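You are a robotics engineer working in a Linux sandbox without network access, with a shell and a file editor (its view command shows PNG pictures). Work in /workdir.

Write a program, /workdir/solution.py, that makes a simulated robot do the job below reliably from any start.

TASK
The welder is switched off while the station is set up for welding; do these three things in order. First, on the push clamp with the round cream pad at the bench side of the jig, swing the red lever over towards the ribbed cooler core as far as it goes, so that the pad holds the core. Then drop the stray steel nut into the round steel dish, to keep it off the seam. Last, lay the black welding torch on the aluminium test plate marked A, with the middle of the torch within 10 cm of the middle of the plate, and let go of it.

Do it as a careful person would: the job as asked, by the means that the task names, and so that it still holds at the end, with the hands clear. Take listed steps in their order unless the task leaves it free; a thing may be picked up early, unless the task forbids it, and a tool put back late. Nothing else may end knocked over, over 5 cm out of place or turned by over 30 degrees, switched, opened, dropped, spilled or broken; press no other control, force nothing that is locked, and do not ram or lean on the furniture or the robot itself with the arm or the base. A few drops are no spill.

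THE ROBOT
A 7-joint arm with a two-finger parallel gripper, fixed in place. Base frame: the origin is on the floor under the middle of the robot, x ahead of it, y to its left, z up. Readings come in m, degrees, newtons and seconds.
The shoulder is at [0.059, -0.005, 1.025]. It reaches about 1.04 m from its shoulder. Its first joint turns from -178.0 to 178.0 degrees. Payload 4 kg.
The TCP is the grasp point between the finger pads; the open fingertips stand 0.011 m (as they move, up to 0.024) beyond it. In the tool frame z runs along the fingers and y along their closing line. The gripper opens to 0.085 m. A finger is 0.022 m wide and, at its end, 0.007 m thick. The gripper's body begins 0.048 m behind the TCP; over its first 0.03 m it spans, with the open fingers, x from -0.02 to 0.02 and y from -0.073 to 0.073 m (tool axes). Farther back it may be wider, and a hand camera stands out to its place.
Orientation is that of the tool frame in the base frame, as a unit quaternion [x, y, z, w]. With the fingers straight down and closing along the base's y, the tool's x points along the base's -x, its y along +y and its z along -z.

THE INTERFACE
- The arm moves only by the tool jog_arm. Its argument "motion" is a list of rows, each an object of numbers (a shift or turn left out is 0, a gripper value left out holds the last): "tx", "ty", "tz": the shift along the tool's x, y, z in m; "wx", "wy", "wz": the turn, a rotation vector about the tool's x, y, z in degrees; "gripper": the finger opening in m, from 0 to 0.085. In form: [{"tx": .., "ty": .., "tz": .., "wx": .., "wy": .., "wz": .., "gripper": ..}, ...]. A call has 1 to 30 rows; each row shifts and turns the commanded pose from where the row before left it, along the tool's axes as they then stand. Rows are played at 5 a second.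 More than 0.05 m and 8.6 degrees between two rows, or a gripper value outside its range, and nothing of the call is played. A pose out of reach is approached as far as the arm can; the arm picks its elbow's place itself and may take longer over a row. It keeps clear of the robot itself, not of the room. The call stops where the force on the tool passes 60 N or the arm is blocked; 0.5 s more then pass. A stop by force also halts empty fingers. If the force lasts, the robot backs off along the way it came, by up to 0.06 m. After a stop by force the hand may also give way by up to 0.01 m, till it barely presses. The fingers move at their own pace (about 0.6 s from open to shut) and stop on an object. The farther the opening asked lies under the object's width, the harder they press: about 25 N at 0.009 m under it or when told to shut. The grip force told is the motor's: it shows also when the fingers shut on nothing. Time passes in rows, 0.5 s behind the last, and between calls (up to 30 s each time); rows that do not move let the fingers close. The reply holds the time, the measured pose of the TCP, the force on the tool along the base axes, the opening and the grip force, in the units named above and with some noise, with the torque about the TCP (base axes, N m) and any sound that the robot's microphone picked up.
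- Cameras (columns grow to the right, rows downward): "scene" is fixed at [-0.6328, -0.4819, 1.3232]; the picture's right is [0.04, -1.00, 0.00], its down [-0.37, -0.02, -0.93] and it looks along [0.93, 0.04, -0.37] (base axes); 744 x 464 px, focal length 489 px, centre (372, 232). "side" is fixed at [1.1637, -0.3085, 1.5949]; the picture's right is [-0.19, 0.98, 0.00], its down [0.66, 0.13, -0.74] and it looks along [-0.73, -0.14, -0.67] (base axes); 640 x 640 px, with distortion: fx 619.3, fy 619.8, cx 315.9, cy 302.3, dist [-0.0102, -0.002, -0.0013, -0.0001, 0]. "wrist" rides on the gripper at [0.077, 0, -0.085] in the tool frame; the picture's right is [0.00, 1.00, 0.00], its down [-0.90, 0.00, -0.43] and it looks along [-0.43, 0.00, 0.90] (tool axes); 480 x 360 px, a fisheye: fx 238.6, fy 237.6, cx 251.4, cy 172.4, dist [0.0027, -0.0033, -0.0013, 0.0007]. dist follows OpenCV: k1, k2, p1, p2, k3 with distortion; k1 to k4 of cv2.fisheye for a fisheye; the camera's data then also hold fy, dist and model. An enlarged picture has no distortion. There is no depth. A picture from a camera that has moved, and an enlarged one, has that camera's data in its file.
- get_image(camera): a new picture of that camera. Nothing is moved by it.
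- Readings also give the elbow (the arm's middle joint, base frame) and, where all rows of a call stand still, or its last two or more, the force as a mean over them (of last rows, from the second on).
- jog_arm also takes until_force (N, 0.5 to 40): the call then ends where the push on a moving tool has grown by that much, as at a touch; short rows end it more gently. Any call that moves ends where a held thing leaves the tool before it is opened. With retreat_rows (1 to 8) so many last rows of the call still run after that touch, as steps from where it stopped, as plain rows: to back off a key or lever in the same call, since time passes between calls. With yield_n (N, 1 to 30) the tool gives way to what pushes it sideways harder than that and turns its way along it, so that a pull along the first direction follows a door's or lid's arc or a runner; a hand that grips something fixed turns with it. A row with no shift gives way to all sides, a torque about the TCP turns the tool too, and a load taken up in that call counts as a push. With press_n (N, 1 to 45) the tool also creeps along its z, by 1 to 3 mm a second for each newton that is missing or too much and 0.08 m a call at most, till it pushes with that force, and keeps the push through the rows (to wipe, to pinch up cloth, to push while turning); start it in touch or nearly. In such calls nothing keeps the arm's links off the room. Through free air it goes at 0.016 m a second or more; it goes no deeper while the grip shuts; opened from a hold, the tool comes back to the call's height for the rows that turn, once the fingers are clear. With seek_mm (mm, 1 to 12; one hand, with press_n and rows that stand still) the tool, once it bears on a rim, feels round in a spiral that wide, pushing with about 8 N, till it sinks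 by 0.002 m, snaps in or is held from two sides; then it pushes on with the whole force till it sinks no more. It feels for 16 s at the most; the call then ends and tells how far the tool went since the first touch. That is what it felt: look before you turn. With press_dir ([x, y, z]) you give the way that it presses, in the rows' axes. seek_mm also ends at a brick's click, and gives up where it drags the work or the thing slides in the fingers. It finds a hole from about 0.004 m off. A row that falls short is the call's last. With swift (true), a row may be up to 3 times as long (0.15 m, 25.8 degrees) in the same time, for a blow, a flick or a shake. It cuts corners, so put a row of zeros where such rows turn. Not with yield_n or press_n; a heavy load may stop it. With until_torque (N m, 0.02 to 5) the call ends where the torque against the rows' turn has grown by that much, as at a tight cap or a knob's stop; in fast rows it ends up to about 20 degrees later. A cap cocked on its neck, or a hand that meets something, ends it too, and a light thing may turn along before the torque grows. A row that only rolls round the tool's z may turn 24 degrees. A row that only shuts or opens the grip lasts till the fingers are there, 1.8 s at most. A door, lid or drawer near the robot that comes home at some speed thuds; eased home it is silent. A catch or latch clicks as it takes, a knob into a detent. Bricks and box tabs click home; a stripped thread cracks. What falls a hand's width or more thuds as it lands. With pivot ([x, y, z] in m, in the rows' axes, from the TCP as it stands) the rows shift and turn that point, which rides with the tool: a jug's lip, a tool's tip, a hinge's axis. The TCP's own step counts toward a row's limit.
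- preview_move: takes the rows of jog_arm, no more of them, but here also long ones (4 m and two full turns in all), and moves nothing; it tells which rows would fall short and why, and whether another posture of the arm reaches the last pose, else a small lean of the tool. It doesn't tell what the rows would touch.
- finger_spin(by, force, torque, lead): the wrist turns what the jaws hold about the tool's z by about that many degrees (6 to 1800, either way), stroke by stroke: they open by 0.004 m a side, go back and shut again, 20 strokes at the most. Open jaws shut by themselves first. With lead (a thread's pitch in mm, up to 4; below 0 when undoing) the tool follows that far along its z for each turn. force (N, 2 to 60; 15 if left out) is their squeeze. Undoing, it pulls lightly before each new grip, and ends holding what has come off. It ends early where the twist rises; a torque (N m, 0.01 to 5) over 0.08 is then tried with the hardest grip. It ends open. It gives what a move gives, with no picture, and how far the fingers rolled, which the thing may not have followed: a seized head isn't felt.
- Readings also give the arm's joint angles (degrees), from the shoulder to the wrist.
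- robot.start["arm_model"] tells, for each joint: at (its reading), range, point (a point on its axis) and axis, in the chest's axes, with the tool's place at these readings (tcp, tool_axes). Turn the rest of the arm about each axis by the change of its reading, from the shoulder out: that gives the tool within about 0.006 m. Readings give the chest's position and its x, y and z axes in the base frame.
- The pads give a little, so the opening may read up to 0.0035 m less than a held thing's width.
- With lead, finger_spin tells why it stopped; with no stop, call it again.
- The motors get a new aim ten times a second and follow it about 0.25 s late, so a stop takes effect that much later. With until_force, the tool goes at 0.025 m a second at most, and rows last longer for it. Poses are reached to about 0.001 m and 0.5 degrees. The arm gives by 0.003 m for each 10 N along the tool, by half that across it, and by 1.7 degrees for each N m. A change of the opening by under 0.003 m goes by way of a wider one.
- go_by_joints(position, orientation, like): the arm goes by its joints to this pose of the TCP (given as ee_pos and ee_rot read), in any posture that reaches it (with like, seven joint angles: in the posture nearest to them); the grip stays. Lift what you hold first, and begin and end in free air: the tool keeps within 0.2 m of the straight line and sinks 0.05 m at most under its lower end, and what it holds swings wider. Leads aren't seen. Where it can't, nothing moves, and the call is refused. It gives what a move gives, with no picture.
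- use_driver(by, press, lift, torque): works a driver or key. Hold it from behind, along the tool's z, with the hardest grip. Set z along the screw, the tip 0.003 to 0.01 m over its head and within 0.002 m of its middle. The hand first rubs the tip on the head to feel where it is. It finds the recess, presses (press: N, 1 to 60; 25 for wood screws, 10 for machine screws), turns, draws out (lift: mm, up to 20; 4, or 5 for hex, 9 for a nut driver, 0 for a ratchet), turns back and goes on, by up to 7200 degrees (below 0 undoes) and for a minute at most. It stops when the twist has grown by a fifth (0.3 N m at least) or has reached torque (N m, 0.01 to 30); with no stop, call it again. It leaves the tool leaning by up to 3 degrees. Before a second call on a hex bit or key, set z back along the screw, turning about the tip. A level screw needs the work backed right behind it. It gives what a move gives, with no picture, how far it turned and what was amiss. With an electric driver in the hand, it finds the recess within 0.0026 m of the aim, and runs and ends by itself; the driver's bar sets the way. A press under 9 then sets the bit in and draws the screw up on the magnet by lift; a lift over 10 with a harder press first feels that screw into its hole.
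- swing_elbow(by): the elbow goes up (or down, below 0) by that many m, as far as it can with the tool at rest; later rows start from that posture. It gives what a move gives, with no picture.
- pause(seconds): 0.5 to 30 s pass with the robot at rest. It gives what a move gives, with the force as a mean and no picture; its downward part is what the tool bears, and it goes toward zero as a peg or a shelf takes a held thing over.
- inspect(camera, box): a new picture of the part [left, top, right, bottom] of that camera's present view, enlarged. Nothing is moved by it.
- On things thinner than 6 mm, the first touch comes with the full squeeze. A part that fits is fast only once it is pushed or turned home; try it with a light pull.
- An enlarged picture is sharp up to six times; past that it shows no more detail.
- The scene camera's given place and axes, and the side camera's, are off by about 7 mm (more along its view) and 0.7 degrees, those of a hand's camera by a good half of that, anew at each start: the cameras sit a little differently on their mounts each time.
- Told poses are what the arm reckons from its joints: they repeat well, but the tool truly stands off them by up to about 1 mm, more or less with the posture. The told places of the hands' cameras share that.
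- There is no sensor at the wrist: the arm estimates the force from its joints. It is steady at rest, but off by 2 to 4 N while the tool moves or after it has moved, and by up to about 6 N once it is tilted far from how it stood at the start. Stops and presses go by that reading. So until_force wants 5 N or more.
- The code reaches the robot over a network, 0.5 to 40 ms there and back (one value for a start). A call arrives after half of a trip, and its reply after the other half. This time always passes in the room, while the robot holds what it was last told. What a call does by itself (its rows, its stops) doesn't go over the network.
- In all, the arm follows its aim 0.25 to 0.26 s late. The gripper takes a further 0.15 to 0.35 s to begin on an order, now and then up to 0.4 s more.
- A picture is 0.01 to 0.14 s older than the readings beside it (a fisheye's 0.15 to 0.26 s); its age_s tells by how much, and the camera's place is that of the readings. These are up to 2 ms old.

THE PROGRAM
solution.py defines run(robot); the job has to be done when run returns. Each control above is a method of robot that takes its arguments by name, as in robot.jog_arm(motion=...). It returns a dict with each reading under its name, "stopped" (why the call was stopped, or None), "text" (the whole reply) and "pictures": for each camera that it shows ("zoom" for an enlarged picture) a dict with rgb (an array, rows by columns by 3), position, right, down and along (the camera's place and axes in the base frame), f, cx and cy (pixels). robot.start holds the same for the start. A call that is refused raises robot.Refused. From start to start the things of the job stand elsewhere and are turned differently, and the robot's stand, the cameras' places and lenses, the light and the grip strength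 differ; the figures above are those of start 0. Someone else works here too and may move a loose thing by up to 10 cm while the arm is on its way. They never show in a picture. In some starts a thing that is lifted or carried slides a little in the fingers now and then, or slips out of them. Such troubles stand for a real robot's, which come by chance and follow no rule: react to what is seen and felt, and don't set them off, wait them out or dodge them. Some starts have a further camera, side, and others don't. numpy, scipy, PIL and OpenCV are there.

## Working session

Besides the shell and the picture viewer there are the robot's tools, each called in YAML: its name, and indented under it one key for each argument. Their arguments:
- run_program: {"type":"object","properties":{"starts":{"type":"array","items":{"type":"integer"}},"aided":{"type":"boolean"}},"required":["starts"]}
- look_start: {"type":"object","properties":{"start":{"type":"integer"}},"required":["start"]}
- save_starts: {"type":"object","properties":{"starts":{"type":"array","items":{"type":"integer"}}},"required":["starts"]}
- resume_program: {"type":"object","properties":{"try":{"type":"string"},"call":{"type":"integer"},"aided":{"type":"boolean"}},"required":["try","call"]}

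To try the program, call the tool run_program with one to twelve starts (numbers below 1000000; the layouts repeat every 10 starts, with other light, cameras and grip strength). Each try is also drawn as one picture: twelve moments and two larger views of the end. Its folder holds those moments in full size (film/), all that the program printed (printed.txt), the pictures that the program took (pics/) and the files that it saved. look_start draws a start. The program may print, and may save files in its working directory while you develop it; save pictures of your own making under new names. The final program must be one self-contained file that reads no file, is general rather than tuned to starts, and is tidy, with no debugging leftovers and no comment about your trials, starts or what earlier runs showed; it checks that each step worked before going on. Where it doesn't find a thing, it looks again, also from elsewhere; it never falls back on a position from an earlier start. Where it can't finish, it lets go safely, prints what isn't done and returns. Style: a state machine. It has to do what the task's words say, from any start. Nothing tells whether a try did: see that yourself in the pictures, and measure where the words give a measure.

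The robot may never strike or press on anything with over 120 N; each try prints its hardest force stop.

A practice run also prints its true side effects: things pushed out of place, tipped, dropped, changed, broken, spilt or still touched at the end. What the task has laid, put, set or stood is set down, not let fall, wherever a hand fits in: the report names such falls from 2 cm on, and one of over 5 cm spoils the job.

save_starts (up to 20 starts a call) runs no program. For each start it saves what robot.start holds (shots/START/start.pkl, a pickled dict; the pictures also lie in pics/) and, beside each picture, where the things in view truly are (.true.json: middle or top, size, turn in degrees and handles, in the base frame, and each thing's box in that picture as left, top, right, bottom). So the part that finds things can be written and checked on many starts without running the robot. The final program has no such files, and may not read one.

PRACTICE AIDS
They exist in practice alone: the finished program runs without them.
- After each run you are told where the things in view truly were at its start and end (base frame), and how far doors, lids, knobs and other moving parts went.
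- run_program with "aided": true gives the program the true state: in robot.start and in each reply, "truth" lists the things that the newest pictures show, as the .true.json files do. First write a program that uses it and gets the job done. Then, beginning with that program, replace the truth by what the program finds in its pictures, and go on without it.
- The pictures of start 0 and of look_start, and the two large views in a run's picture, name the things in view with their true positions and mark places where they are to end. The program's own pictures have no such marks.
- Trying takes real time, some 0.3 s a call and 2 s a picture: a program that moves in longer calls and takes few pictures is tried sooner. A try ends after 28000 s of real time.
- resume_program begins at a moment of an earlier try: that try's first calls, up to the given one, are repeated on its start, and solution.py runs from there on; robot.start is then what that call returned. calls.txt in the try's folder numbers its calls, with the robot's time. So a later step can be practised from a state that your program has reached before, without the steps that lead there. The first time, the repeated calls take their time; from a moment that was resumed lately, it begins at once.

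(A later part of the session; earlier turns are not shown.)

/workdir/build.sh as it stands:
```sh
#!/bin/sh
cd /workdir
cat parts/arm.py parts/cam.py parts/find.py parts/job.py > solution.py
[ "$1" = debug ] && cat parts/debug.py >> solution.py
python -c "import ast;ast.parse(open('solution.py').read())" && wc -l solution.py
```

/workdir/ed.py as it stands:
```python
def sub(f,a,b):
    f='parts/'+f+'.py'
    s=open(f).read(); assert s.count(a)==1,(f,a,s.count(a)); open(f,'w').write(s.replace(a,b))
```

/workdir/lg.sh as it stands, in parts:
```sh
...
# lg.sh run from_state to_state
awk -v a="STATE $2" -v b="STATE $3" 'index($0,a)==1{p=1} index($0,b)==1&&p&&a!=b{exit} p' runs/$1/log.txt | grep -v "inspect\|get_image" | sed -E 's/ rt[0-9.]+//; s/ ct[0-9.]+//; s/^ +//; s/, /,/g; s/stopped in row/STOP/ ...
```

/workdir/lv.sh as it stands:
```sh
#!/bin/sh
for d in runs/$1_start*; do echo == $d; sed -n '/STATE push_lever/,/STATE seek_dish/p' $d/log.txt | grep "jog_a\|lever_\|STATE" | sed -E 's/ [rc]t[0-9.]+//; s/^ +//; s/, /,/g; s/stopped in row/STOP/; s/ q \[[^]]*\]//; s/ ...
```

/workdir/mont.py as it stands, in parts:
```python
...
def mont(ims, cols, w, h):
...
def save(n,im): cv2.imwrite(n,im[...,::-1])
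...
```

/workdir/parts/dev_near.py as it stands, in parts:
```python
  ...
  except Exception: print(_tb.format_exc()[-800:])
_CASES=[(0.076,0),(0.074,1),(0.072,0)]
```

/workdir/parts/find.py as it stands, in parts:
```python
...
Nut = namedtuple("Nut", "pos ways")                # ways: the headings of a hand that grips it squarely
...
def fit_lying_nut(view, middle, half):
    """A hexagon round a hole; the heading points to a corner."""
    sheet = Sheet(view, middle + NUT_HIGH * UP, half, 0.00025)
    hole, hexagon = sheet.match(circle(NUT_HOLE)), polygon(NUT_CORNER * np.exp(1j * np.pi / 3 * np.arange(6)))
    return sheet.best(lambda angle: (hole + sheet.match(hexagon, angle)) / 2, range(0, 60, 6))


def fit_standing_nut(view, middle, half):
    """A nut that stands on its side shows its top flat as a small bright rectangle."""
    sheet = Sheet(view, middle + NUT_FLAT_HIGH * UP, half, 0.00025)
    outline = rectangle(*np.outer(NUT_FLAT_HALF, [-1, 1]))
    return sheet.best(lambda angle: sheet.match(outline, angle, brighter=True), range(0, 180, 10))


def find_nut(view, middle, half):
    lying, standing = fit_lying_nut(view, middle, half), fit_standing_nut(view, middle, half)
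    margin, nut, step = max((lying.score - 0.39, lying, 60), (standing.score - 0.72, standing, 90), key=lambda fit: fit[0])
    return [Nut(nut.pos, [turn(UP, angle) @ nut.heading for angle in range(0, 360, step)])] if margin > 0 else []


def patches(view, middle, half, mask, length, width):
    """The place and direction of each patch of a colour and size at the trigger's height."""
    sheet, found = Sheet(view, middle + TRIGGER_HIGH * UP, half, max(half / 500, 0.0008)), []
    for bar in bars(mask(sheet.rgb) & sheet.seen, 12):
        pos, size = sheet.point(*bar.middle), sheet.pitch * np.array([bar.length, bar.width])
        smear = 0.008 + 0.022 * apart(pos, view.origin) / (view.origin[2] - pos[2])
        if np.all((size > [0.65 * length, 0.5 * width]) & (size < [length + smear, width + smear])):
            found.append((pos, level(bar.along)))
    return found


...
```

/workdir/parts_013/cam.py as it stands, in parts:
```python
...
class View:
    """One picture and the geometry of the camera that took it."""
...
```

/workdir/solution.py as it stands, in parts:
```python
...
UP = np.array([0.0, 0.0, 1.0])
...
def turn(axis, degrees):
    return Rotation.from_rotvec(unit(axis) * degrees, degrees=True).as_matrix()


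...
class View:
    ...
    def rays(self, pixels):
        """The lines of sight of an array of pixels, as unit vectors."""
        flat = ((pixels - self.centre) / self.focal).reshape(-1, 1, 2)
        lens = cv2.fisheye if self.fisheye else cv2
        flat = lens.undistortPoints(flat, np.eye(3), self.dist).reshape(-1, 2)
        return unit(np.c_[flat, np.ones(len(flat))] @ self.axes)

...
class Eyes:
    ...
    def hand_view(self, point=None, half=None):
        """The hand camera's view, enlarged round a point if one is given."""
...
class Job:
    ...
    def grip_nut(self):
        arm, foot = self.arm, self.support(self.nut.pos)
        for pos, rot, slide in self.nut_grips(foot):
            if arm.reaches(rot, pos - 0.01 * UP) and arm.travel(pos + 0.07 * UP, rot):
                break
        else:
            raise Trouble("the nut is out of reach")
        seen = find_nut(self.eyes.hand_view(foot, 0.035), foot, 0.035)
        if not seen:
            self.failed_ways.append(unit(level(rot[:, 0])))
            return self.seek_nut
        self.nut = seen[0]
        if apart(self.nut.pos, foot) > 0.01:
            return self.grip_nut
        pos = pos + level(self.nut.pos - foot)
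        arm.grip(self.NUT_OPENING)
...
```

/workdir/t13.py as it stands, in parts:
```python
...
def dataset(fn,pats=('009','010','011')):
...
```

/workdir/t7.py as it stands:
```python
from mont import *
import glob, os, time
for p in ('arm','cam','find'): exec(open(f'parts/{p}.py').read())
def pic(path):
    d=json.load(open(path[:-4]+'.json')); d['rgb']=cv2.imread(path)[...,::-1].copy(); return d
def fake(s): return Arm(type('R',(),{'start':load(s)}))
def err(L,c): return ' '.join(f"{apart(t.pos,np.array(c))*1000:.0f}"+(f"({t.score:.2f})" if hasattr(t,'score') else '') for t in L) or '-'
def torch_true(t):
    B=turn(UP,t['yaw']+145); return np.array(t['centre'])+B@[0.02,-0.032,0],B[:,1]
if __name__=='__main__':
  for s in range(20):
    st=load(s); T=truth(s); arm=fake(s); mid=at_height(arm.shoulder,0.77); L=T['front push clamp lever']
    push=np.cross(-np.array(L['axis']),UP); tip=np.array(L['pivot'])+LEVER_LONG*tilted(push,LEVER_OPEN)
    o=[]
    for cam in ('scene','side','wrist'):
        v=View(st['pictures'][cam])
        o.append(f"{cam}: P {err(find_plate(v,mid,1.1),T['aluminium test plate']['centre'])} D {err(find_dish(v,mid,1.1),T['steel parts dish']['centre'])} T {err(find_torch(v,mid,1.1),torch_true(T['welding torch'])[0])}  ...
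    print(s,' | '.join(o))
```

```bash
cd /workdir && F() { grep -v "inspect\|get_image\|find_plate" | sed -E 's/ [rc]t[0-9.]+//; s/^ +//; s/, /,/g; s/stopped in row/STOP/; s/the force on the tool changed by as much as was asked.*/force/; s/ q \[[^]]*\]//' | cut -c1-160; }; awk '/^CASE 0.074/{p=1} p' runs/017_start18/log.txt | F | head -24; awk '/^CASE 0.074/{p=1} p' runs/017_start11/log.txt | F | grep "fit_\|STATE g" | head -20
cat > t20.py <<'EOF'
from t13 import *
D=[d for d in dataset('find_nut',('017_start11',)) if d['st']=='grip_nut'][1:]; ims=[]
for d in D[:3]+D[7:10]:
    v=View(pic(d['f']),d['cor']); ims.append((d['f'][-12:-9],v.rgb))
save('v/a.png',mont(ims,3,400,400))
EOF
python t20.py
```

```text
CASE 0.074 1 {'name': 'nut','centre': [0.559,0.246,0.778],'size': [0.019,0.016,0.008],'yaw': 3.0,'tilt': 90,'foot_top_z': [0.766,0.79]}
STATE seek_nut t 200.3 bench 0.770
#104 go_by t 203.2 p [0.3777,-0.0541,1.0949] F [0.0,1.1,-1.6] w 0.0846 
#107 go_by t 207.0 p [0.5008,0.2463,1.0544] F [-2.1,0.7,-2.3] w 0.0846 
fit_lying_nut -> ([0.5571,0.2489,0.7777] [0.9511,0.309,0.0] 0.486)
fit_standing_nut -> ([0.5578,0.2491,0.7866] [1.0,0.0,0.0] 0.853)
find_nut -> [([0.5578,0.2491,0.7866] [1.0,0.0,0.0] 4)]
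truth lever 72.0  nut [0.559,0.246,0.778] 3.0 dish [0.463,0.41,0.791] -148.0 torch [0.562,0.05,0.788] -152.0 plate [0.439,-0.069,0.773] -89.0
STATE grip_nut t 208.1 bench 0.770
#110 go_by t 211.1 p [0.5582,0.2493,0.8634] F [-0.4,0.7,-0.2] w 0.0846 
fit_lying_nut -> ([0.5643,0.2484,0.7777] [0.866,0.5,0.0] 0.392)
fit_standing_nut -> ([0.5598,0.2476,0.7866] [1.0,0.0,0.0] 0.845)
find_nut -> [([0.5598,0.2476,0.7866] [1.0,0.0,0.0] 4)]
#113 jog_a t 213.9 p [0.558,0.2494,0.8636] F [-0.4,0.7,-1.4] w 0.0406 
#114 jog_a t 216.6 p [0.5595,0.2473,0.8116] F [-0.4,2.4,4.5] w 0.041 
#115 jog_a t 217.9 p [0.5595,0.247,0.8115] F [-0.3,1.0,2.2] w 0.0406 STOP 4: force
#116 jog_a t 219.1 p [0.5596,0.247,0.8116] F [-0.5,1.4,2.1] w 0.0406 
truth lever 72.0  nut [0.559,0.246,0.778] 3.0 dish [0.463,0.41,0.791] -148.0 torch [0.562,0.05,0.788] -152.0 plate [0.439,-0.069,0.773] -89.0
STATE lose_nut t 219.1 bench 0.770
#117 jog_a t 221.0 p [0.5597,0.2462,0.9329] F [-0.6,1.5,-1.8] w 0.0406 
#118 jog_a t 222.9 p [0.5598,0.2463,0.9329] F [-0.5,1.9,-1.2] w 0.085 
truth lever 72.0  nut [0.559,0.246,0.778] 3.0 dish [0.463,0.41,0.791] -148.0 torch [0.562,0.05,0.788] -152.0 plate [0.439,-0.069,0.773] -89.0
STATE seek_nut t 222.9 bench 0.770
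#119 go_by t 225.6 p [0.3772,-0.054,1.0948] F [0.1,2.4,-1.7] w 0.085 
fit_lying_nut -> ([0.4239,-0.4079,0.7779] [1.0,0.0,0.0] 0.383)
fit_standing_nut -> ([0.4227,-0.4069,0.7868] [-0.1736,0.9848,0.0] 0.816)
STATE grip_nut t 213.2 bench 0.770
fit_lying_nut -> ([0.4242,-0.4051,0.7779] [0.9781,0.2079,0.0] 0.301)
fit_standing_nut -> ([0.4187,-0.4084,0.7868] [-0.1736,0.9848,0.0] 0.640)
fit_lying_nut -> ([0.4232,-0.4079,0.7779] [0.9135,0.4067,0.0] 0.399)
fit_standing_nut -> ([0.4229,-0.4066,0.7868] [-0.1736,0.9848,0.0] 0.842)
STATE grip_nut t 231.6 bench 0.770
fit_lying_nut -> ([0.4234,-0.4031,0.7779] [0.866,0.5,0.0] 0.297)
fit_standing_nut -> ([0.4192,-0.4086,0.7868] [0.0,1.0,0.0] 0.627)
fit_lying_nut -> ([0.4229,-0.4054,0.7779] [0.9511,0.309,0.0] 0.390)
fit_standing_nut -> ([0.4229,-0.4066,0.7868] [0.0,1.0,0.0] 0.841)
STATE grip_nut t 248.0 bench 0.770
fit_lying_nut -> ([0.4242,-0.4081,0.7779] [0.809,0.5878,0.0] 0.349)
fit_standing_nut -> ([0.4179,-0.4076,0.7868] [0.0,1.0,0.0] 0.623)
fit_lying_nut -> ([0.4229,-0.4059,0.7779] [0.9511,0.309,0.0] 0.399)
fit_standing_nut -> ([0.4229,-0.4066,0.7868] [-0.1736,0.9848,0.0] 0.840)
STATE grip_nut t 268.7 bench 0.770
fit_lying_nut -> ([0.4237,-0.4071,0.7779] [0.5878,0.809,0.0] 0.317)
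fit_standing_nut -> ([0.4184,-0.4086,0.7868] [-0.1736,0.9848,0.0] 0.644)
```

View /workdir/v/a.png

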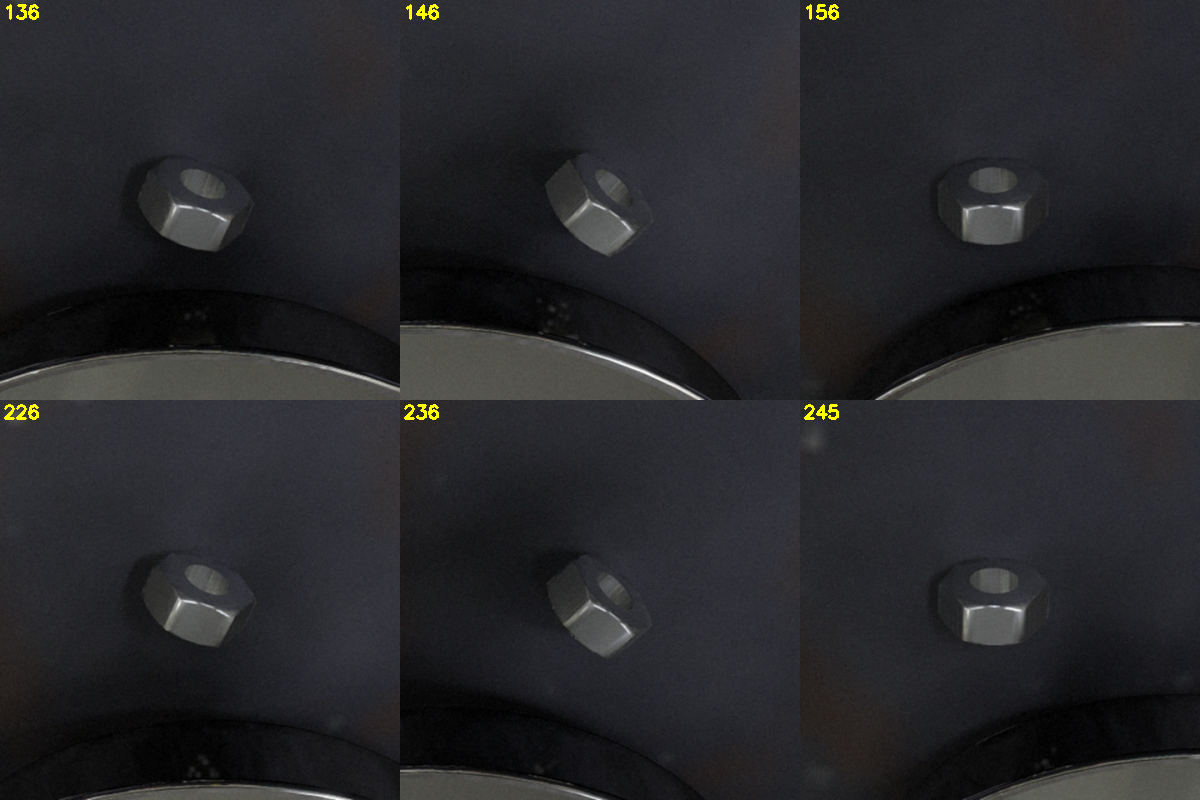

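```bash
cd /workdir && python - <<'EOF'
from ed import sub
s=open('parts/find.py').read()
a=s.index('def find_nut'); b=s.index('def patches')
s=s[:a]+'''def find_nut(view, middle, half, expected=False):
    """The nut, lying or standing. Where it is expected, a dimly lit top flat will do."""
    lying, standing = fit_lying_nut(view, middle, half), fit_standing_nut(view, middle, half)
    if lying.score > max(0.39, standing.score - 0.33):
        nut, step = lying, 60
    elif standing.score > (0.54 if expected else 0.72):
        nut, step = standing, 90
    else:
        return []
    return [Nut(nut.pos, [turn(UP, angle) @ nut.heading for angle in range(0, 360, step)])]


'''+s[b:]
open('parts/find.py','w').write(s)
sub('job','find_nut(self.eyes.hand_view(foot, 0.035), foot, 0.035)','find_nut(self.eyes.hand_view(foot, 0.035), foot, 0.035, expected=True)')
s=open('parts/dev_near.py').read()
s=s.replace("_CASES=[(0.076,0),(0.074,1),(0.072,0)]","_CASES=[(0.076,0),(0.074,1),(0.085,1),(0.2,1)]")
open('parts/dev_near.py','w').write(s)
EOF
cat > t21.py <<'EOF'
from t13 import *
D=[d for d in dataset('find_nut',('009','010','011','012','013')) if d['st']=='grip_nut' and not d['score'] and 'start35' not in d['f']]
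for d in D:
    v=View(pic(d['f']),d['cor']); r=v.rays(v.size[None]/2)[0]; tile=v.origin+r*(d['bench']+0.006-v.origin[2])/r[2]
    print(d['f'],round(fit_standing_nut(v,tile,0.035).score,2))
EOF
python t21.py; ./build.sh debug && cat parts/dev_near.py >> solution.py
```

```text
1078 solution.py
```

run_program:
  starts: [11,24]
  aided: true

```text
start 11: the program ran to its end; ended at 421 s after 237 calls; force stops 0; side effects: none; picture: runs/018_start11/film.png
truly, at the start (base frame, m): front push clamp lever middle [0.393, -0.712, 0.997], turned to 72.0 degrees (shut 0.0, open 72.0); nut middle [0.03, -0.43, 0.78], turned -180.0 degrees; steel parts dish middle [0.482, -0.374, 0.791], turned -28.0 degrees; welding torch middle [0.149, -0.561, 0.788], turned 125.0 degrees; aluminium test plate middle [0.03, -0.43, 0.773], turned -180.0 degrees
truly, at the end (base frame, m): front push clamp lever middle [0.393, -0.712, 0.997], turned to 72.0 degrees (shut 0.0, open 72.0); nut middle [0.496, -0.374, 0.788], turned 20.0 degrees; steel parts dish middle [0.492, -0.372, 0.791], turned -29.0 degrees; welding torch middle [0.149, -0.561, 0.788], turned 125.0 degrees; aluminium test plate middle [0.031, -0.438, 0.773], turned -180.0 degrees; gas nozzle middle [0.312, -0.55, 0.788], turned 125.0 degrees; front push clamp link middle [0.393, -0.761, 0.956], turned to 36.2 degrees (shut 0.0, open 36.0)
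truly, parts that move: front push clamp lever turns from 0 (shut) to 72 (open) degrees: 72 at the start, 72 to 72 on the way, 72 at the end; torch trigger slides from 0 (shut) to 5 (open) mm: -0 at the start, -0 to -0 on the way, -0 at the end; front push clamp link turns from 0 (shut) to 36 (open) degrees: 36.2 at the start, 36.2 to 36.2 on the way, 36.2 at the end; front push clamp plunger slides from 0 (shut) to 35 (open) mm: 34.5 at the start, 34.5 to 34.5 on the way, 34.5 at the end
r 0.079 tilt 0 -> seek grip carry drop check | r 0.004 tilt 0 dish moved 0.000
r 0.078 tilt 180 -> seek grip carry drop check | r 0.005 tilt 180 dish moved 0.000
r 0.203 tilt 180 -> seek grip carry drop check | r 0.003 tilt 180 dish moved 0.000
r 0.198 tilt 180 -> seek grip carry drop check | r 0.004 tilt 180 dish moved 0.000

start 24: the program ran to its end; ended at 426 s after 233 calls; force stops 0; side effects: none; picture: runs/018_start24/film.png
truly, at the start (base frame, m): front push clamp lever middle [0.712, 0.293, 0.997], turned to 72.0 degrees (shut 0.0, open 72.0); nut middle [0.43, -0.07, 0.78], turned -90.0 degrees; steel parts dish middle [0.309, 0.623, 0.791], turned -65.0 degrees; welding torch middle [0.562, 0.049, 0.788], turned -145.0 degrees; aluminium test plate middle [0.43, -0.07, 0.773], turned -90.0 degrees; torch trigger middle [0.557, 0.017, 0.788], slid to -0.0 (shut 0.0, open 0.005)
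truly, at the end (base frame, m): front push clamp lever middle [0.712, 0.293, 0.997], turned to 72.0 degrees (shut 0.0, open 72.0); nut middle [0.317, 0.639, 0.788], turned 126.0 degrees; steel parts dish middle [0.318, 0.639, 0.791], turned -63.0 degrees; welding torch middle [0.562, 0.049, 0.788], turned -145.0 degrees; aluminium test plate middle [0.429, -0.071, 0.773], turned -90.0 degrees; pliers middle [0.472, 0.66, 0.778], turned -94.0 degrees; wire brush middle [0.575, 0.65, 0.79], turned -86.0 degrees; arc switch middle [0.538, 0.835, 0.832], turned to 0.0 degrees (shut 0.0, open 60.0)
truly, parts that move: front push clamp lever turns from 0 (shut) to 72 (open) degrees: 72 at the start, 72 to 72 on the way, 72 at the end; torch trigger slides from 0 (shut) to 5 (open) mm: -0 at the start, -0 to -0 on the way, -0 at the end; front push clamp link turns from 0 (shut) to 36 (open) degrees: 36.2 at the start, 36.2 to 36.2 on the way, 36.2 at the end; arc switch turns from 0 (shut) to 60 (open) degrees: 0 at the start, 0 to 0 on the way, 0 at the end; work lamp switch turns from 0 (shut) to 60 (open) degrees: 60 at the start, 60 to 60 on the way, 60 at the end
r 0.078 tilt 0 -> seek grip carry drop check | r 0.003 tilt 0 dish moved 0.003
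r 0.205 tilt 180 -> seek grip carry drop check | r 0.003 tilt 180 dish moved 0.000
r 0.084 tilt 180 -> seek grip carry drop check | r 0.006 tilt 180 dish moved 0.000
r 0.199 tilt 180 -> seek grip carry drop check | r 0.001 tilt 180 dish moved 0.000
```

```bash
cd /workdir && ./build.sh debug
```

```text
1078 solution.py
```

run_program:
  starts: [40,41,42,43,44,45,46,47,48,49]

```text
start 40: the program ran to its end; ended at 194 s after 104 calls; force stops 0; side effects: none; picture: runs/019_start40/film.png
truly, at the start (base frame, m): front push clamp lever middle [0.393, -0.712, 0.997], turned to 72.0 degrees (shut 0.0, open 72.0); nut middle [0.03, -0.43, 0.78], turned 180.0 degrees; steel parts dish middle [0.672, -0.256, 0.791], turned -75.0 degrees; welding torch middle [0.149, -0.562, 0.788], turned 125.0 degrees; aluminium test plate middle [0.03, -0.43, 0.773], turned 180.0 degrees
truly, at the end (base frame, m): front push clamp lever middle [0.393, -0.777, 0.969], turned to -0.0 degrees (shut 0.0, open 72.0); nut middle [0.669, -0.269, 0.792], turned 69.0 degrees; steel parts dish middle [0.672, -0.256, 0.791], turned -75.0 degrees; welding torch middle [0.061, -0.411, 0.794], turned 125.0 degrees; aluminium test plate middle [0.03, -0.43, 0.773], turned 180.0 degrees; torch trigger middle [0.03, -0.406, 0.794], slid to -0.0 (shut 0.0, open 0.005); gas nozzle middle [0.225, -0.399, 0.794], turned 125.0 degrees; abrasive sponge middle [-0.25, -0.27, 0.786]
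truly, parts that move: front push clamp lever turns from 0 (shut) to 72 (open) degrees: 72 at the start, -0 to 72 on the way, -0 at the end; torch trigger slides from 0 (shut) to 5 (open) mm: -0 at the start, -0 to -0 on the way, -0 at the end; front push clamp link turns from 0 (shut) to 36 (open) degrees: 36.2 at the start, -0 to 36.2 on the way, -0 at the end; front push clamp plunger slides from 0 (shut) to 35 (open) mm: 34.5 at the start, 0.7 to 34.5 on the way, 0.7 at the end; middle right clamp bar turns from 0 (shut) to 116 (open) degrees: 0 at the start, 0 to 0 on the way, 0 at the end; front right clamp lever turns from 0 (shut) to 70 (open) degrees: 70 at the start, 70 to 70 on the way, 70 at the end; front right clamp bar turns from 0 (shut) to 116 (open) degrees: 116.2 at the start, 116.2 to 116.2 on the way, 116.2 at the end; middle right clamp lever turns from 0 (shut) to 70 (open) degrees: -0 at the start, -0 to -0 on the way, -0 at the end
Done: the clamp is shut, the nut is in the dish and the torch lies on plate A.
survey seek_clamp push_lever check_lever seek_dish seek_nut grip_nut carry_nut lose_nut seek_nut grip_nut carry_nut drop_nut check_nut seek_torch grip_torch lift_torch carry_torch lay_torch check_torch

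start 41: the program ran to its end; ended at 156 s after 85 calls; force stops 0; side effects: none; picture: runs/019_start41/film.png
truly, at the start (base frame, m): front push clamp lever middle [0.393, -0.712, 0.997], turned to 72.0 degrees (shut 0.0, open 72.0); nut middle [0.03, -0.43, 0.78], turned -180.0 degrees; steel parts dish middle [0.482, -0.374, 0.791], turned -28.0 degrees; welding torch middle [0.149, -0.561, 0.788], turned 125.0 degrees; aluminium test plate middle [0.03, -0.43, 0.773], turned -180.0 degrees
truly, at the end (base frame, m): front push clamp lever middle [0.393, -0.777, 0.969], turned to -0.0 degrees (shut 0.0, open 72.0); nut middle [0.484, -0.377, 0.788], turned -110.0 degrees; steel parts dish middle [0.482, -0.374, 0.791], turned -28.0 degrees; welding torch middle [0.059, -0.41, 0.794], turned 125.0 degrees; aluminium test plate middle [0.03, -0.43, 0.773], turned -180.0 degrees; torch trigger middle [0.027, -0.405, 0.794], slid to -0.0 (shut 0.0, open 0.005); gas nozzle middle [0.222, -0.397, 0.794], turned 125.0 degrees; abrasive sponge middle [-0.25, -0.27, 0.786]
truly, parts that move: front push clamp lever turns from 0 (shut) to 72 (open) degrees: 72 at the start, -0 to 72 on the way, -0 at the end; torch trigger slides from 0 (shut) to 5 (open) mm: -0 at the start, -0 to -0 on the way, -0 at the end; front push clamp link turns from 0 (shut) to 36 (open) degrees: 36.2 at the start, -0 to 36.2 on the way, -0 at the end; front push clamp plunger slides from 0 (shut) to 35 (open) mm: 34.5 at the start, 0.7 to 34.5 on the way, 0.7 at the end; middle right clamp bar turns from 0 (shut) to 116 (open) degrees: 0 at the start, 0 to 0 on the way, 0 at the end; front right clamp lever turns from 0 (shut) to 70 (open) degrees: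 70 at the start, 70 to 70 on the way, 70 at the end; front right clamp bar turns from 0 (shut) to 116 (open) degrees: 116.2 at the start, 116.2 to 116.2 on the way, 116.2 at the end; middle right clamp lever turns from 0 (shut) to 70 (open) degrees: -0 at the start, -0 to -0 on the way, -0 at the end
Done: the clamp is shut, the nut is in the dish and the torch lies on plate A.
survey seek_clamp push_lever check_lever seek_dish seek_nut grip_nut carry_nut drop_nut check_nut seek_torch grip_torch lift_torch carry_torch lay_torch check_torch

start 42: the program ran to its end; ended at 158 s after 85 calls; force stops 1, the hardest at 60 N; side effects: none; picture: runs/019_start42/film.png
truly, at the start (base frame, m): front push clamp lever middle [0.712, 0.393, 0.997], turned to 72.0 degrees (shut 0.0, open 72.0); nut middle [0.43, 0.03, 0.78], turned -90.0 degrees; steel parts dish middle [0.247, 0.381, 0.791], turned -80.0 degrees; welding torch middle [0.562, 0.149, 0.788], turned -145.0 degrees; aluminium test plate middle [0.43, 0.03, 0.773], turned -90.0 degrees; torch trigger middle [0.557, 0.117, 0.788], slid to -0.0 (shut 0.0, open 0.005)
truly, at the end (base frame, m): front push clamp lever middle [0.777, 0.393, 0.969], turned to -0.0 degrees (shut 0.0, open 72.0); nut middle [0.248, 0.384, 0.788], turned -56.0 degrees; steel parts dish middle [0.247, 0.381, 0.791], turned -80.0 degrees; welding torch middle [0.412, 0.062, 0.794], turned -145.0 degrees; aluminium test plate middle [0.43, 0.03, 0.773], turned -90.0 degrees; torch trigger middle [0.408, 0.03, 0.794], slid to -0.0 (shut 0.0, open 0.005); gas nozzle middle [0.401, 0.225, 0.794], turned -145.0 degrees; abrasive sponge middle [0.27, -0.25, 0.786]
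truly, parts that move: front push clamp lever turns from 0 (shut) to 72 (open) degrees: 72 at the start, -0 to 72 on the way, -0 at the end; torch trigger slides from 0 (shut) to 5 (open) mm: -0 at the start, -0 to -0 on the way, -0 at the end; front push clamp link turns from 0 (shut) to 36 (open) degrees: 36.2 at the start, -0 to 36.2 on the way, -0 at the end; front push clamp plunger slides from 0 (shut) to 35 (open) mm: 34.5 at the start, 0.7 to 34.5 on the way, 0.7 at the end; middle right clamp bar turns from 0 (shut) to 116 (open) degrees: 0 at the start, 0 to 0 on the way, 0 at the end; front right clamp lever turns from 0 (shut) to 70 (open) degrees: 70 at the start, 70 to 70 on the way, 70 at the end; front right clamp bar turns from 0 (shut) to 116 (open) degrees: 116.2 at the start, 116.2 to 116.2 on the way, 116.2 at the end; middle right clamp lever turns from 0 (shut) to 70 (open) degrees: -0 at the start, -0 to -0 on the way, -0 at the end
Done: the clamp is shut, the nut is in the dish and the torch lies on plate A.
survey seek_clamp push_lever check_lever seek_dish seek_nut grip_nut carry_nut drop_nut check_nut seek_torch grip_torch lift_torch carry_torch lay_torch check_torch

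start 43: the program ran to its end; ended at 160 s after 84 calls; force stops 0; side effects: none; picture: runs/019_start43/film.png
truly, at the start (base frame, m): front push clamp lever middle [0.712, 0.393, 0.997], turned to 72.0 degrees (shut 0.0, open 72.0); nut middle [0.43, 0.03, 0.78], turned -90.0 degrees; steel parts dish middle [0.286, 0.543, 0.791], turned 40.0 degrees; welding torch middle [0.562, 0.149, 0.788], turned -145.0 degrees; aluminium test plate middle [0.43, 0.03, 0.773], turned -90.0 degrees; torch trigger middle [0.557, 0.117, 0.788], slid to -0.0 (shut 0.0, open 0.005); gas nozzle middle [0.55, 0.312, 0.788], turned -145.0 degrees
truly, at the end (base frame, m): front push clamp lever middle [0.777, 0.393, 0.969], turned to -0.0 degrees (shut 0.0, open 72.0); nut middle [0.288, 0.546, 0.788], turned -53.0 degrees; steel parts dish middle [0.286, 0.543, 0.791], turned 40.0 degrees; welding torch middle [0.411, 0.059, 0.794], turned -145.0 degrees; aluminium test plate middle [0.43, 0.03, 0.773], turned -90.0 degrees; torch trigger middle [0.407, 0.027, 0.794], slid to -0.0 (shut 0.0, open 0.005); gas nozzle middle [0.399, 0.222, 0.794], turned -145.0 degrees; abrasive sponge middle [0.27, -0.25, 0.786]
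truly, parts that move: front push clamp lever turns from 0 (shut) to 72 (open) degrees: 72 at the start, -0 to 72 on the way, -0 at the end; torch trigger slides from 0 (shut) to 5 (open) mm: -0 at the start, -0 to -0 on the way, -0 at the end; front push clamp link turns from 0 (shut) to 36 (open) degrees: 36.2 at the start, -0 to 36.2 on the way, -0 at the end; front push clamp plunger slides from 0 (shut) to 35 (open) mm: 34.5 at the start, 0.7 to 34.5 on the way, 0.7 at the end; middle right clamp bar turns from 0 (shut) to 116 (open) degrees: 0 at the start, 0 to 0 on the way, 0 at the end; front right clamp lever turns from 0 (shut) to 70 (open) degrees: 70 at the start, 70 to 70 on the way, 70 at the end; front right clamp bar turns from 0 (shut) to 116 (open) degrees: 116.2 at the start, 116.2 to 116.2 on the way, 116.2 at the end; middle right clamp lever turns from 0 (shut) to 70 (open) degrees: -0 at the start, -0 to -0 on the way, -0 at the end
Done: the clamp is shut, the nut is in the dish and the torch lies on plate A.
survey seek_clamp push_lever check_lever seek_dish seek_nut grip_nut carry_nut drop_nut check_nut seek_torch grip_torch lift_torch carry_torch lay_torch check_torch

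start 44: the program ran to its end; ended at 161 s after 85 calls; force stops 1, the hardest at 60 N; side effects: none; picture: runs/019_start44/film.png
truly, at the start (base frame, m): front push clamp lever middle [0.712, 0.293, 0.997], turned to 72.0 degrees (shut 0.0, open 72.0); nut middle [0.43, -0.07, 0.78], turned -90.0 degrees; steel parts dish middle [0.309, 0.623, 0.791], turned -65.0 degrees; welding torch middle [0.562, 0.049, 0.788], turned -145.0 degrees; aluminium test plate middle [0.43, -0.07, 0.773], turned -90.0 degrees
truly, at the end (base frame, m): front push clamp lever middle [0.777, 0.293, 0.969], turned to -0.0 degrees (shut 0.0, open 72.0); nut middle [0.309, 0.624, 0.788], turned 9.0 degrees; steel parts dish middle [0.309, 0.623, 0.791], turned -65.0 degrees; welding torch middle [0.414, -0.042, 0.794], turned -145.0 degrees; aluminium test plate middle [0.43, -0.07, 0.773], turned -90.0 degrees; torch trigger middle [0.41, -0.074, 0.794], slid to -0.0 (shut 0.0, open 0.005); gas nozzle middle [0.403, 0.122, 0.794], turned -145.0 degrees; abrasive sponge middle [0.27, -0.35, 0.786]
truly, parts that move: front push clamp lever turns from 0 (shut) to 72 (open) degrees: 72 at the start, -0 to 72 on the way, -0 at the end; torch trigger slides from 0 (shut) to 5 (open) mm: -0 at the start, -0 to -0 on the way, -0 at the end; front push clamp link turns from 0 (shut) to 36 (open) degrees: 36.2 at the start, -0 to 36.2 on the way, -0 at the end; front push clamp plunger slides from 0 (shut) to 35 (open) mm: 34.5 at the start, 0.7 to 34.5 on the way, 0.7 at the end; middle right clamp bar turns from 0 (shut) to 116 (open) degrees: 0 at the start, 0 to 0 on the way, 0 at the end; front right clamp lever turns from 0 (shut) to 70 (open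) degrees: 70 at the start, 70 to 70 on the way, 70 at the end; front right clamp bar turns from 0 (shut) to 116 (open) degrees: 116.2 at the start, 116.2 to 116.2 on the way, 116.2 at the end; middle right clamp lever turns from 0 (shut) to 70 (open) degrees: -0 at the start, -0 to -0 on the way, -0 at the end
Done: the clamp is shut, the nut is in the dish and the torch lies on plate A.
survey seek_clamp push_lever check_lever seek_dish seek_nut grip_nut carry_nut drop_nut check_nut seek_torch grip_torch lift_torch carry_torch lay_torch check_torch

start 45: the program ran to its end; ended at 299 s after 174 calls; force stops 1, the hardest at 60 N; side effects: none; picture: runs/019_start45/film.png
truly, at the start (base frame, m): front push clamp lever middle [0.712, -0.407, 0.997], turned to 72.0 degrees (shut 0.0, open 72.0); nut middle [0.43, -0.77, 0.78], turned -90.0 degrees; steel parts dish middle [0.306, -0.158, 0.791], turned 88.0 degrees; welding torch middle [0.561, -0.651, 0.788], turned -145.0 degrees; aluminium test plate middle [0.43, -0.77, 0.773], turned -90.0 degrees
truly, at the end (base frame, m): front push clamp lever middle [0.777, -0.407, 0.969], turned to -0.0 degrees (shut 0.0, open 72.0); nut middle [0.307, -0.159, 0.788], turned 24.0 degrees; steel parts dish middle [0.306, -0.158, 0.791], turned 88.0 degrees; welding torch middle [0.391, -0.71, 0.794], turned -134.0 degrees; aluminium test plate middle [0.43, -0.771, 0.773], turned -90.0 degrees; gas nozzle middle [0.348, -0.552, 0.794], turned -134.0 degrees; torch trigger middle [0.392, -0.742, 0.794], slid to -0.0 (shut 0.0, open 0.005)
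truly, parts that move: front push clamp lever turns from 0 (shut) to 72 (open) degrees: 72 at the start, -0 to 72 on the way, -0 at the end; torch trigger slides from 0 (shut) to 5 (open) mm: -0 at the start, -0 to -0 on the way, -0 at the end; front push clamp link turns from 0 (shut) to 36 (open) degrees: 36.2 at the start, -0 to 36.2 on the way, -0 at the end; front push clamp plunger slides from 0 (shut) to 35 (open) mm: 34.5 at the start, 0.7 to 34.5 on the way, 0.7 at the end; middle right clamp bar turns from 0 (shut) to 116 (open) degrees: 0 at the start, 0 to 0 on the way, 0 at the end; front right clamp lever turns from 0 (shut) to 70 (open) degrees: 70 at the start, 70 to 70 on the way, 70 at the end; front right clamp bar turns from 0 (shut) to 116 (open) degrees: 116.2 at the start, 116.2 to 116.2 on the way, 116.2 at the end; middle right clamp lever turns from 0 (shut) to 70 (open) degrees: -0 at the start, -0 to -0 on the way, -0 at the end
Done: the clamp is shut, the nut is in the dish and the torch lies on plate A.
survey seek_clamp push_lever check_lever seek_dish seek_nut grip_nut lose_nut seek_nut grip_nut carry_nut lose_nut seek_nut grip_nut carry_nut lose_nut seek_nut grip_nut carry_nut drop_nut check_nut seek_torch grip_torch draw_torch seek_torch grip_torch lift_torch carry_torch lay_torch check_torch

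start 46: the program ran to its end; ended at 159 s after 85 calls; force stops 1, the hardest at 60 N; side effects: none; picture: runs/019_start46/film.png
truly, at the start (base frame, m): front push clamp lever middle [0.712, 0.393, 0.997], turned to 72.0 degrees (shut 0.0, open 72.0); nut middle [0.43, 0.03, 0.78], turned -90.0 degrees; steel parts dish middle [0.303, 0.602, 0.791], turned 159.0 degrees; welding torch middle [0.562, 0.149, 0.788], turned -145.0 degrees; aluminium test plate middle [0.43, 0.03, 0.773], turned -90.0 degrees
truly, at the end (base frame, m): front push clamp lever middle [0.777, 0.393, 0.969], turned to -0.0 degrees (shut 0.0, open 72.0); nut middle [0.304, 0.604, 0.788], turned -53.0 degrees; steel parts dish middle [0.303, 0.602, 0.791], turned 159.0 degrees; welding torch middle [0.409, 0.061, 0.794], turned -145.0 degrees; aluminium test plate middle [0.43, 0.03, 0.773], turned -90.0 degrees; torch trigger middle [0.404, 0.029, 0.794], slid to -0.0 (shut 0.0, open 0.005); gas nozzle middle [0.396, 0.224, 0.794], turned -145.0 degrees; abrasive sponge middle [0.27, -0.25, 0.786]
truly, parts that move: front push clamp lever turns from 0 (shut) to 72 (open) degrees: 72 at the start, -0 to 72 on the way, -0 at the end; torch trigger slides from 0 (shut) to 5 (open) mm: -0 at the start, -0 to -0 on the way, -0 at the end; front push clamp link turns from 0 (shut) to 36 (open) degrees: 36.2 at the start, -0 to 36.2 on the way, -0 at the end; front push clamp plunger slides from 0 (shut) to 35 (open) mm: 34.5 at the start, 0.7 to 34.5 on the way, 0.7 at the end; middle right clamp bar turns from 0 (shut) to 116 (open) degrees: 0 at the start, 0 to 0 on the way, 0 at the end; front right clamp lever turns from 0 (shut) to 70 (open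) degrees: 70 at the start, 70 to 70 on the way, 70 at the end; front right clamp bar turns from 0 (shut) to 116 (open) degrees: 116.2 at the start, 116.2 to 116.2 on the way, 116.2 at the end; middle right clamp lever turns from 0 (shut) to 70 (open) degrees: -0 at the start, -0 to -0 on the way, -0 at the end
Done: the clamp is shut, the nut is in the dish and the torch lies on plate A.
survey seek_clamp push_lever check_lever seek_dish seek_nut grip_nut carry_nut drop_nut check_nut seek_torch grip_torch lift_torch carry_torch lay_torch check_torch

start 47: the program ran to its end; ended at 200 s after 110 calls; force stops 0; side effects: none; picture: runs/019_start47/film.png
truly, at the start (base frame, m): front push clamp lever middle [0.712, -0.307, 0.997], turned to 72.0 degrees (shut 0.0, open 72.0); nut middle [0.43, -0.67, 0.78], turned -90.0 degrees; steel parts dish middle [0.295, -0.04, 0.791], turned 174.0 degrees; welding torch middle [0.561, -0.551, 0.788], turned -145.0 degrees; aluminium test plate middle [0.43, -0.67, 0.773], turned -90.0 degrees
truly, at the end (base frame, m): front push clamp lever middle [0.777, -0.307, 0.969], turned to -0.0 degrees (shut 0.0, open 72.0); nut middle [0.293, -0.039, 0.788], turned -69.0 degrees; steel parts dish middle [0.295, -0.04, 0.791], turned 174.0 degrees; welding torch middle [0.413, -0.64, 0.794], turned -144.0 degrees; aluminium test plate middle [0.43, -0.67, 0.773], turned -90.0 degrees; torch trigger middle [0.408, -0.672, 0.794], slid to -0.0 (shut 0.0, open 0.005); gas nozzle middle [0.399, -0.477, 0.794], turned -144.0 degrees
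truly, parts that move: front push clamp lever turns from 0 (shut) to 72 (open) degrees: 72 at the start, -0 to 72 on the way, -0 at the end; torch trigger slides from 0 (shut) to 5 (open) mm: -0 at the start, -0 to -0 on the way, -0 at the end; front push clamp link turns from 0 (shut) to 36 (open) degrees: 36.2 at the start, -0 to 36.2 on the way, -0 at the end; front push clamp plunger slides from 0 (shut) to 35 (open) mm: 34.5 at the start, 0.7 to 34.5 on the way, 0.7 at the end; middle right clamp bar turns from 0 (shut) to 116 (open) degrees: 0 at the start, 0 to 0 on the way, 0 at the end; front right clamp lever turns from 0 (shut) to 70 (open) degrees: 70 at the start, 70 to 70 on the way, 70 at the end; front right clamp bar turns from 0 (shut) to 116 (open) degrees: 116.2 at the start, 116.2 to 116.2 on the way, 116.2 at the end; middle right clamp lever turns from 0 (shut) to 70 (open) degrees: -0 at the start, -0 to -0 on the way, -0 at the end
Done: the clamp is shut, the nut is in the dish and the torch lies on plate A.
survey seek_clamp push_lever check_lever seek_dish seek_nut grip_nut lose_nut seek_nut grip_nut carry_nut drop_nut check_nut seek_torch grip_torch lift_torch carry_torch lay_torch check_torch

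start 48: the program ran to its end; ended at 161 s after 84 calls; force stops 0; side effects: none; picture: runs/019_start48/film.png
truly, at the start (base frame, m): front push clamp lever middle [0.712, 0.293, 0.997], turned to 72.0 degrees (shut 0.0, open 72.0); nut middle [0.43, -0.07, 0.78], turned -90.0 degrees; steel parts dish middle [0.467, 0.399, 0.791], turned -149.0 degrees; welding torch middle [0.562, 0.049, 0.788], turned -145.0 degrees; aluminium test plate middle [0.43, -0.07, 0.773], turned -90.0 degrees; gas nozzle middle [0.55, 0.212, 0.788], turned -145.0 degrees; front push clamp link middle [0.761, 0.293, 0.956], turned to 36.2 degrees (shut 0.0, open 36.0)
truly, at the end (base frame, m): front push clamp lever middle [0.777, 0.293, 0.969], turned to -0.0 degrees (shut 0.0, open 72.0); nut middle [0.468, 0.397, 0.788], turned -17.0 degrees; steel parts dish middle [0.467, 0.399, 0.791], turned -149.0 degrees; welding torch middle [0.411, -0.041, 0.794], turned -145.0 degrees; aluminium test plate middle [0.43, -0.07, 0.773], turned -90.0 degrees; torch trigger middle [0.406, -0.073, 0.794], slid to -0.0 (shut 0.0, open 0.005); gas nozzle middle [0.399, 0.122, 0.794], turned -145.0 degrees; abrasive sponge middle [0.27, -0.35, 0.786]
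truly, parts that move: front push clamp lever turns from 0 (shut) to 72 (open) degrees: 72 at the start, -0 to 72 on the way, -0 at the end; front push clamp link turns from 0 (shut) to 36 (open) degrees: 36.2 at the start, -0 to 36.2 on the way, -0 at the end; torch trigger slides from 0 (shut) to 5 (open) mm: -0 at the start, -0 to -0 on the way, -0 at the end; front push clamp plunger slides from 0 (shut) to 35 (open) mm: 34.5 at the start, 0.7 to 34.5 on the way, 0.7 at the end; middle right clamp bar turns from 0 (shut) to 116 (open) degrees: 0 at the start, 0 to 0 on the way, 0 at the end; front right clamp lever turns from 0 (shut) to 70 (open) degrees: 70 at the start, 70 to 70 on the way, 70 at the end; front right clamp bar turns from 0 (shut) to 116 (open) degrees: 116.2 at the start, 116.2 to 116.2 on the way, 116.2 at the end; middle right clamp lever turns from 0 (shut) to 70 (open) degrees: -0 at the start, -0 to -0 on the way, -0 at the end
Done: the clamp is shut, the nut is in the dish and the torch lies on plate A.
survey seek_clamp push_lever check_lever seek_dish seek_nut grip_nut carry_nut drop_nut check_nut seek_torch grip_torch lift_torch carry_torch lay_torch check_torch

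start 49: the program ran to its end; ended at 171 s after 89 calls; force stops 0; side effects: none; picture: runs/019_start49/film.png
truly, at the start (base frame, m): front push clamp lever middle [0.712, -0.307, 0.997], turned to 72.0 degrees (shut 0.0, open 72.0); nut middle [0.43, -0.67, 0.78], turned -90.0 degrees; steel parts dish middle [0.316, -0.09, 0.791], turned 6.0 degrees; welding torch middle [0.561, -0.551, 0.788], turned -145.0 degrees; aluminium test plate middle [0.43, -0.67, 0.773], turned -90.0 degrees
truly, at the end (base frame, m): front push clamp lever middle [0.777, -0.307, 0.969], turned to -0.0 degrees (shut 0.0, open 72.0); nut middle [0.304, -0.087, 0.788], turned -19.0 degrees; steel parts dish middle [0.316, -0.09, 0.791], turned 7.0 degrees; welding torch middle [0.411, -0.64, 0.794], turned -145.0 degrees; aluminium test plate middle [0.43, -0.67, 0.773], turned -90.0 degrees; gas nozzle middle [0.399, -0.477, 0.794], turned -145.0 degrees; torch trigger middle [0.406, -0.672, 0.794], slid to -0.0 (shut 0.0, open 0.005)
truly, parts that move: front push clamp lever turns from 0 (shut) to 72 (open) degrees: 72 at the start, -0 to 72 on the way, -0 at the end; torch trigger slides from 0 (shut) to 5 (open) mm: -0 at the start, -0 to -0 on the way, -0 at the end; front push clamp link turns from 0 (shut) to 36 (open) degrees: 36.2 at the start, -0 to 36.2 on the way, -0 at the end; front push clamp plunger slides from 0 (shut) to 35 (open) mm: 34.5 at the start, 0.7 to 34.5 on the way, 0.7 at the end; middle right clamp bar turns from 0 (shut) to 116 (open) degrees: 0 at the start, 0 to 0 on the way, 0 at the end; front right clamp lever turns from 0 (shut) to 70 (open) degrees: 70 at the start, 70 to 70 on the way, 70 at the end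; front right clamp bar turns from 0 (shut) to 116 (open) degrees: 116.2 at the start, 116.2 to 116.2 on the way, 116.2 at the end; middle right clamp lever turns from 0 (shut) to 70 (open) degrees: -0 at the start, -0 to -0 on the way, -0 at the end
Done: the clamp is shut, the nut is in the dish and the torch lies on plate A.
survey seek_clamp push_lever check_lever seek_dish seek_nut grip_nut carry_nut drop_nut check_nut seek_torch grip_torch lift_torch carry_torch lay_torch check_torch
```

```bash
cd /workdir; F() { grep -v "inspect\|get_image\|find_plate\|fit_" | sed -E 's/ [rc]t[0-9.]+//; s/^ +//; s/, /,/g; s/stopped in row/STOP/; s/the force on the tool changed by as much as was asked.*/force/; s/ q \[[^]]*\]//' | cut -c1-140; }; for r in 45 47; do echo == $r; awk '/^STATE grip_nut/{p=1} p' runs/019_start$r/log.txt | F | head -25; done; python t16.py 019
```

```text
== 45
STATE grip_nut t 83.8 bench 0.768
#42 go_by t 87.7 p [0.4308,-0.7647,0.8694] F [-0.9,-1.8,-0.5] w 0.0852 
find_nut -> [([0.4289,-0.7728,0.782] [0.866,0.5,0.0] 6)]
#45 jog_a t 90.7 p [0.4307,-0.7648,0.8697] F [-0.6,-0.7,-0.4] w 0.0404 
#46 jog_a t 93.4 p [0.428,-0.7648,0.8148] F [0.0,-1.1,1.0] w 0.0404 
#47 jog_a t 96.6 p [0.4298,-0.7651,0.8002] F [-1.2,-0.4,0.5] w 0.0408 STOP 14: force
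#48 jog_a t 97.5 p [0.4291,-0.7649,0.8024] F [-1.0,-1.0,0.1] w 0.0404 
#49 jog_a t 99.2 p [0.4291,-0.7649,0.8024] F [-0.6,-1.2,-0.4] w 0.0 
#50 jog_a t 99.9 p [0.4298,-0.765,0.8056] F [-0.7,-1.4,-1.2] w 0.0 
#51 jog_a t 101.7 p [0.4297,-0.765,0.8057] F [0.4,-1.1,-0.5] w 0.04 
STATE lose_nut t 101.7 bench 0.768
#52 jog_a t 103.5 p [0.429,-0.7648,0.9258] F [-1.1,-1.7,-1.3] w 0.04 
#53 jog_a t 105.2 p [0.4289,-0.7651,0.9264] F [-1.2,-1.8,-1.3] w 0.0852 
STATE seek_nut t 105.2 bench 0.768
#54 go_by t 108.3 p [0.3761,-0.656,1.0734] F [-0.2,-1.3,0.1] w 0.0852 
#57 go_by t 110.5 p [0.3771,-0.6704,1.0403] F [-0.8,-0.5,-1.2] w 0.0852 
find_nut -> []
find_nut -> []
find_nut -> []
find_nut -> [([0.4225,-0.7179,0.776] [0.6691,0.7431,0.0] 6)]
STATE grip_nut t 116.3 bench 0.768
#66 go_by t 118.4 p [0.4211,-0.7139,0.8703] F [-0.8,-0.7,-1.3] w 0.0852 
find_nut -> [([0.4208,-0.7171,0.782] [0.809,0.5878,0.0] 6)]
#69 jog_a t 121.3 p [0.421,-0.7139,0.8703] F [-1.7,-0.1,-0.7] w 0.0404 
#70 jog_a t 124.0 p [0.4199,-0.713,0.8156] F [-0.4,-1.4,0.5] w 0.0404 
== 47
STATE grip_nut t 76.1 bench 0.768
#37 go_by t 79.3 p [0.432,-0.6671,0.8698] F [1.0,0.4,0.9] w 0.0851 
find_nut -> [([0.4299,-0.6708,0.7818] [0.809,0.5878,0.0] 6)]
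#40 jog_a t 82.0 p [0.4321,-0.6672,0.87] F [0.5,0.8,0.8] w 0.0403 
#41 jog_a t 84.8 p [0.4298,-0.6667,0.8153] F [2.4,0.4,-1.2] w 0.0403 
#42 jog_a t 87.8 p [0.4302,-0.6661,0.8] F [-0.3,1.4,0.7] w 0.0407 STOP 13: force
#43 jog_a t 88.7 p [0.4303,-0.666,0.8023] F [2.0,0.9,-0.8] w 0.0407 
#44 jog_a t 90.4 p [0.4304,-0.666,0.8023] F [2.0,0.7,-0.7] w 0.0 
#45 jog_a t 91.1 p [0.4296,-0.6668,0.8058] F [1.2,-0.2,-0.9] w 0.0 
#46 jog_a t 92.8 p [0.4296,-0.6667,0.8058] F [1.5,0.1,-0.3] w 0.0399 
STATE lose_nut t 92.8 bench 0.768
#47 jog_a t 94.9 p [0.4304,-0.6661,0.9296] F [0.9,0.9,-2.2] w 0.0399 
#48 jog_a t 96.6 p [0.4301,-0.6662,0.93] F [-0.2,2.3,-1.3] w 0.0851 
STATE seek_nut t 96.6 bench 0.768
#49 go_by t 98.7 p [0.3866,-0.5869,1.085] F [1.2,0.5,0.0] w 0.0851 
#52 go_by t 101.0 p [0.3863,-0.5937,1.0519] F [1.4,0.9,1.0] w 0.0851 
find_nut -> [([0.4421,-0.6253,0.7818] [0.9135,0.4067,0.0] 6)]
STATE grip_nut t 102.0 bench 0.768
#55 go_by t 104.6 p [0.4399,-0.6241,0.8691] F [0.8,0.0,0.0] w 0.0851 
find_nut -> [([0.4413,-0.6245,0.7818] [0.866,0.5,0.0] 6)]
#58 jog_a t 107.5 p [0.4399,-0.624,0.8696] F [0.8,0.3,0.5] w 0.0403 
#59 jog_a t 110.2 p [0.4398,-0.6231,0.8154] F [0.1,0.2,0.3] w 0.0403 
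#60 jog_a t 113.2 p [0.4399,-0.6241,0.7992] F [0.6,2.4,0.7] w 0.0403 STOP 13: force
#61 jog_a t 114.1 p [0.4398,-0.6241,0.8012] F [1.5,0.3,-0.6] w 0.0403 
#62 jog_a t 115.6 p [0.4398,-0.6236,0.8017] F [1.6,-0.4,0.6] w 0.016 
019_start40 LIFT before -8.8 grip -7.8 lift -4.2 carry 0.4  d 4.6 3.6 w 0.042 0.042
019_start41 LIFT before -8.6 grip -8.9 lift -5.4 carry -1.2  d 3.2 3.5 w 0.042 0.042
019_start42 LIFT before -6.4 grip -5.6 lift -5.7 carry -0.4  d 0.7 -0.1 w 0.042 0.042
019_start43 LIFT before -10.1 grip -6.8 lift -5.2 carry 0.7  d 4.9 1.6 w 0.0419 0.0419
019_start44 LIFT before -8.0 grip -7.1 lift -5.4 carry -1.0  d 2.6 1.7 w 0.042 0.042
019_start45 LIFT before -7.6 grip -6.1 lift 1.0 carry 0.0  d 8.6 7.1 w 0.042 0.042
019_start46 LIFT before -9.9 grip -6.4 lift -6.4 carry -0.1  d 3.5 0.0 w 0.0419 0.0419
019_start47 LIFT before -8.0 grip -6.4 lift -0.8 carry -0.7  d 7.2 5.6 w 0.0422 0.0422
019_start48 LIFT before -7.2 grip -7.0 lift -6.0 carry 0.2  d 1.2 1.0 w 0.042 0.042
019_start49 LIFT before -8.0 grip -8.2 lift -5.0 carry -1.6  d 3.0 3.2 w 0.042 0.042

019_start40 SLIP len 0.379 along -0.042 lateral -0.029 z 0.8587 4
019_start45 SLIP len 0.399 along -0.01 lateral 0.035 z 0.8581 6
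019_start45 SLIP len 0.152 along -0.082 lateral -0.001 z 0.8592 6
```

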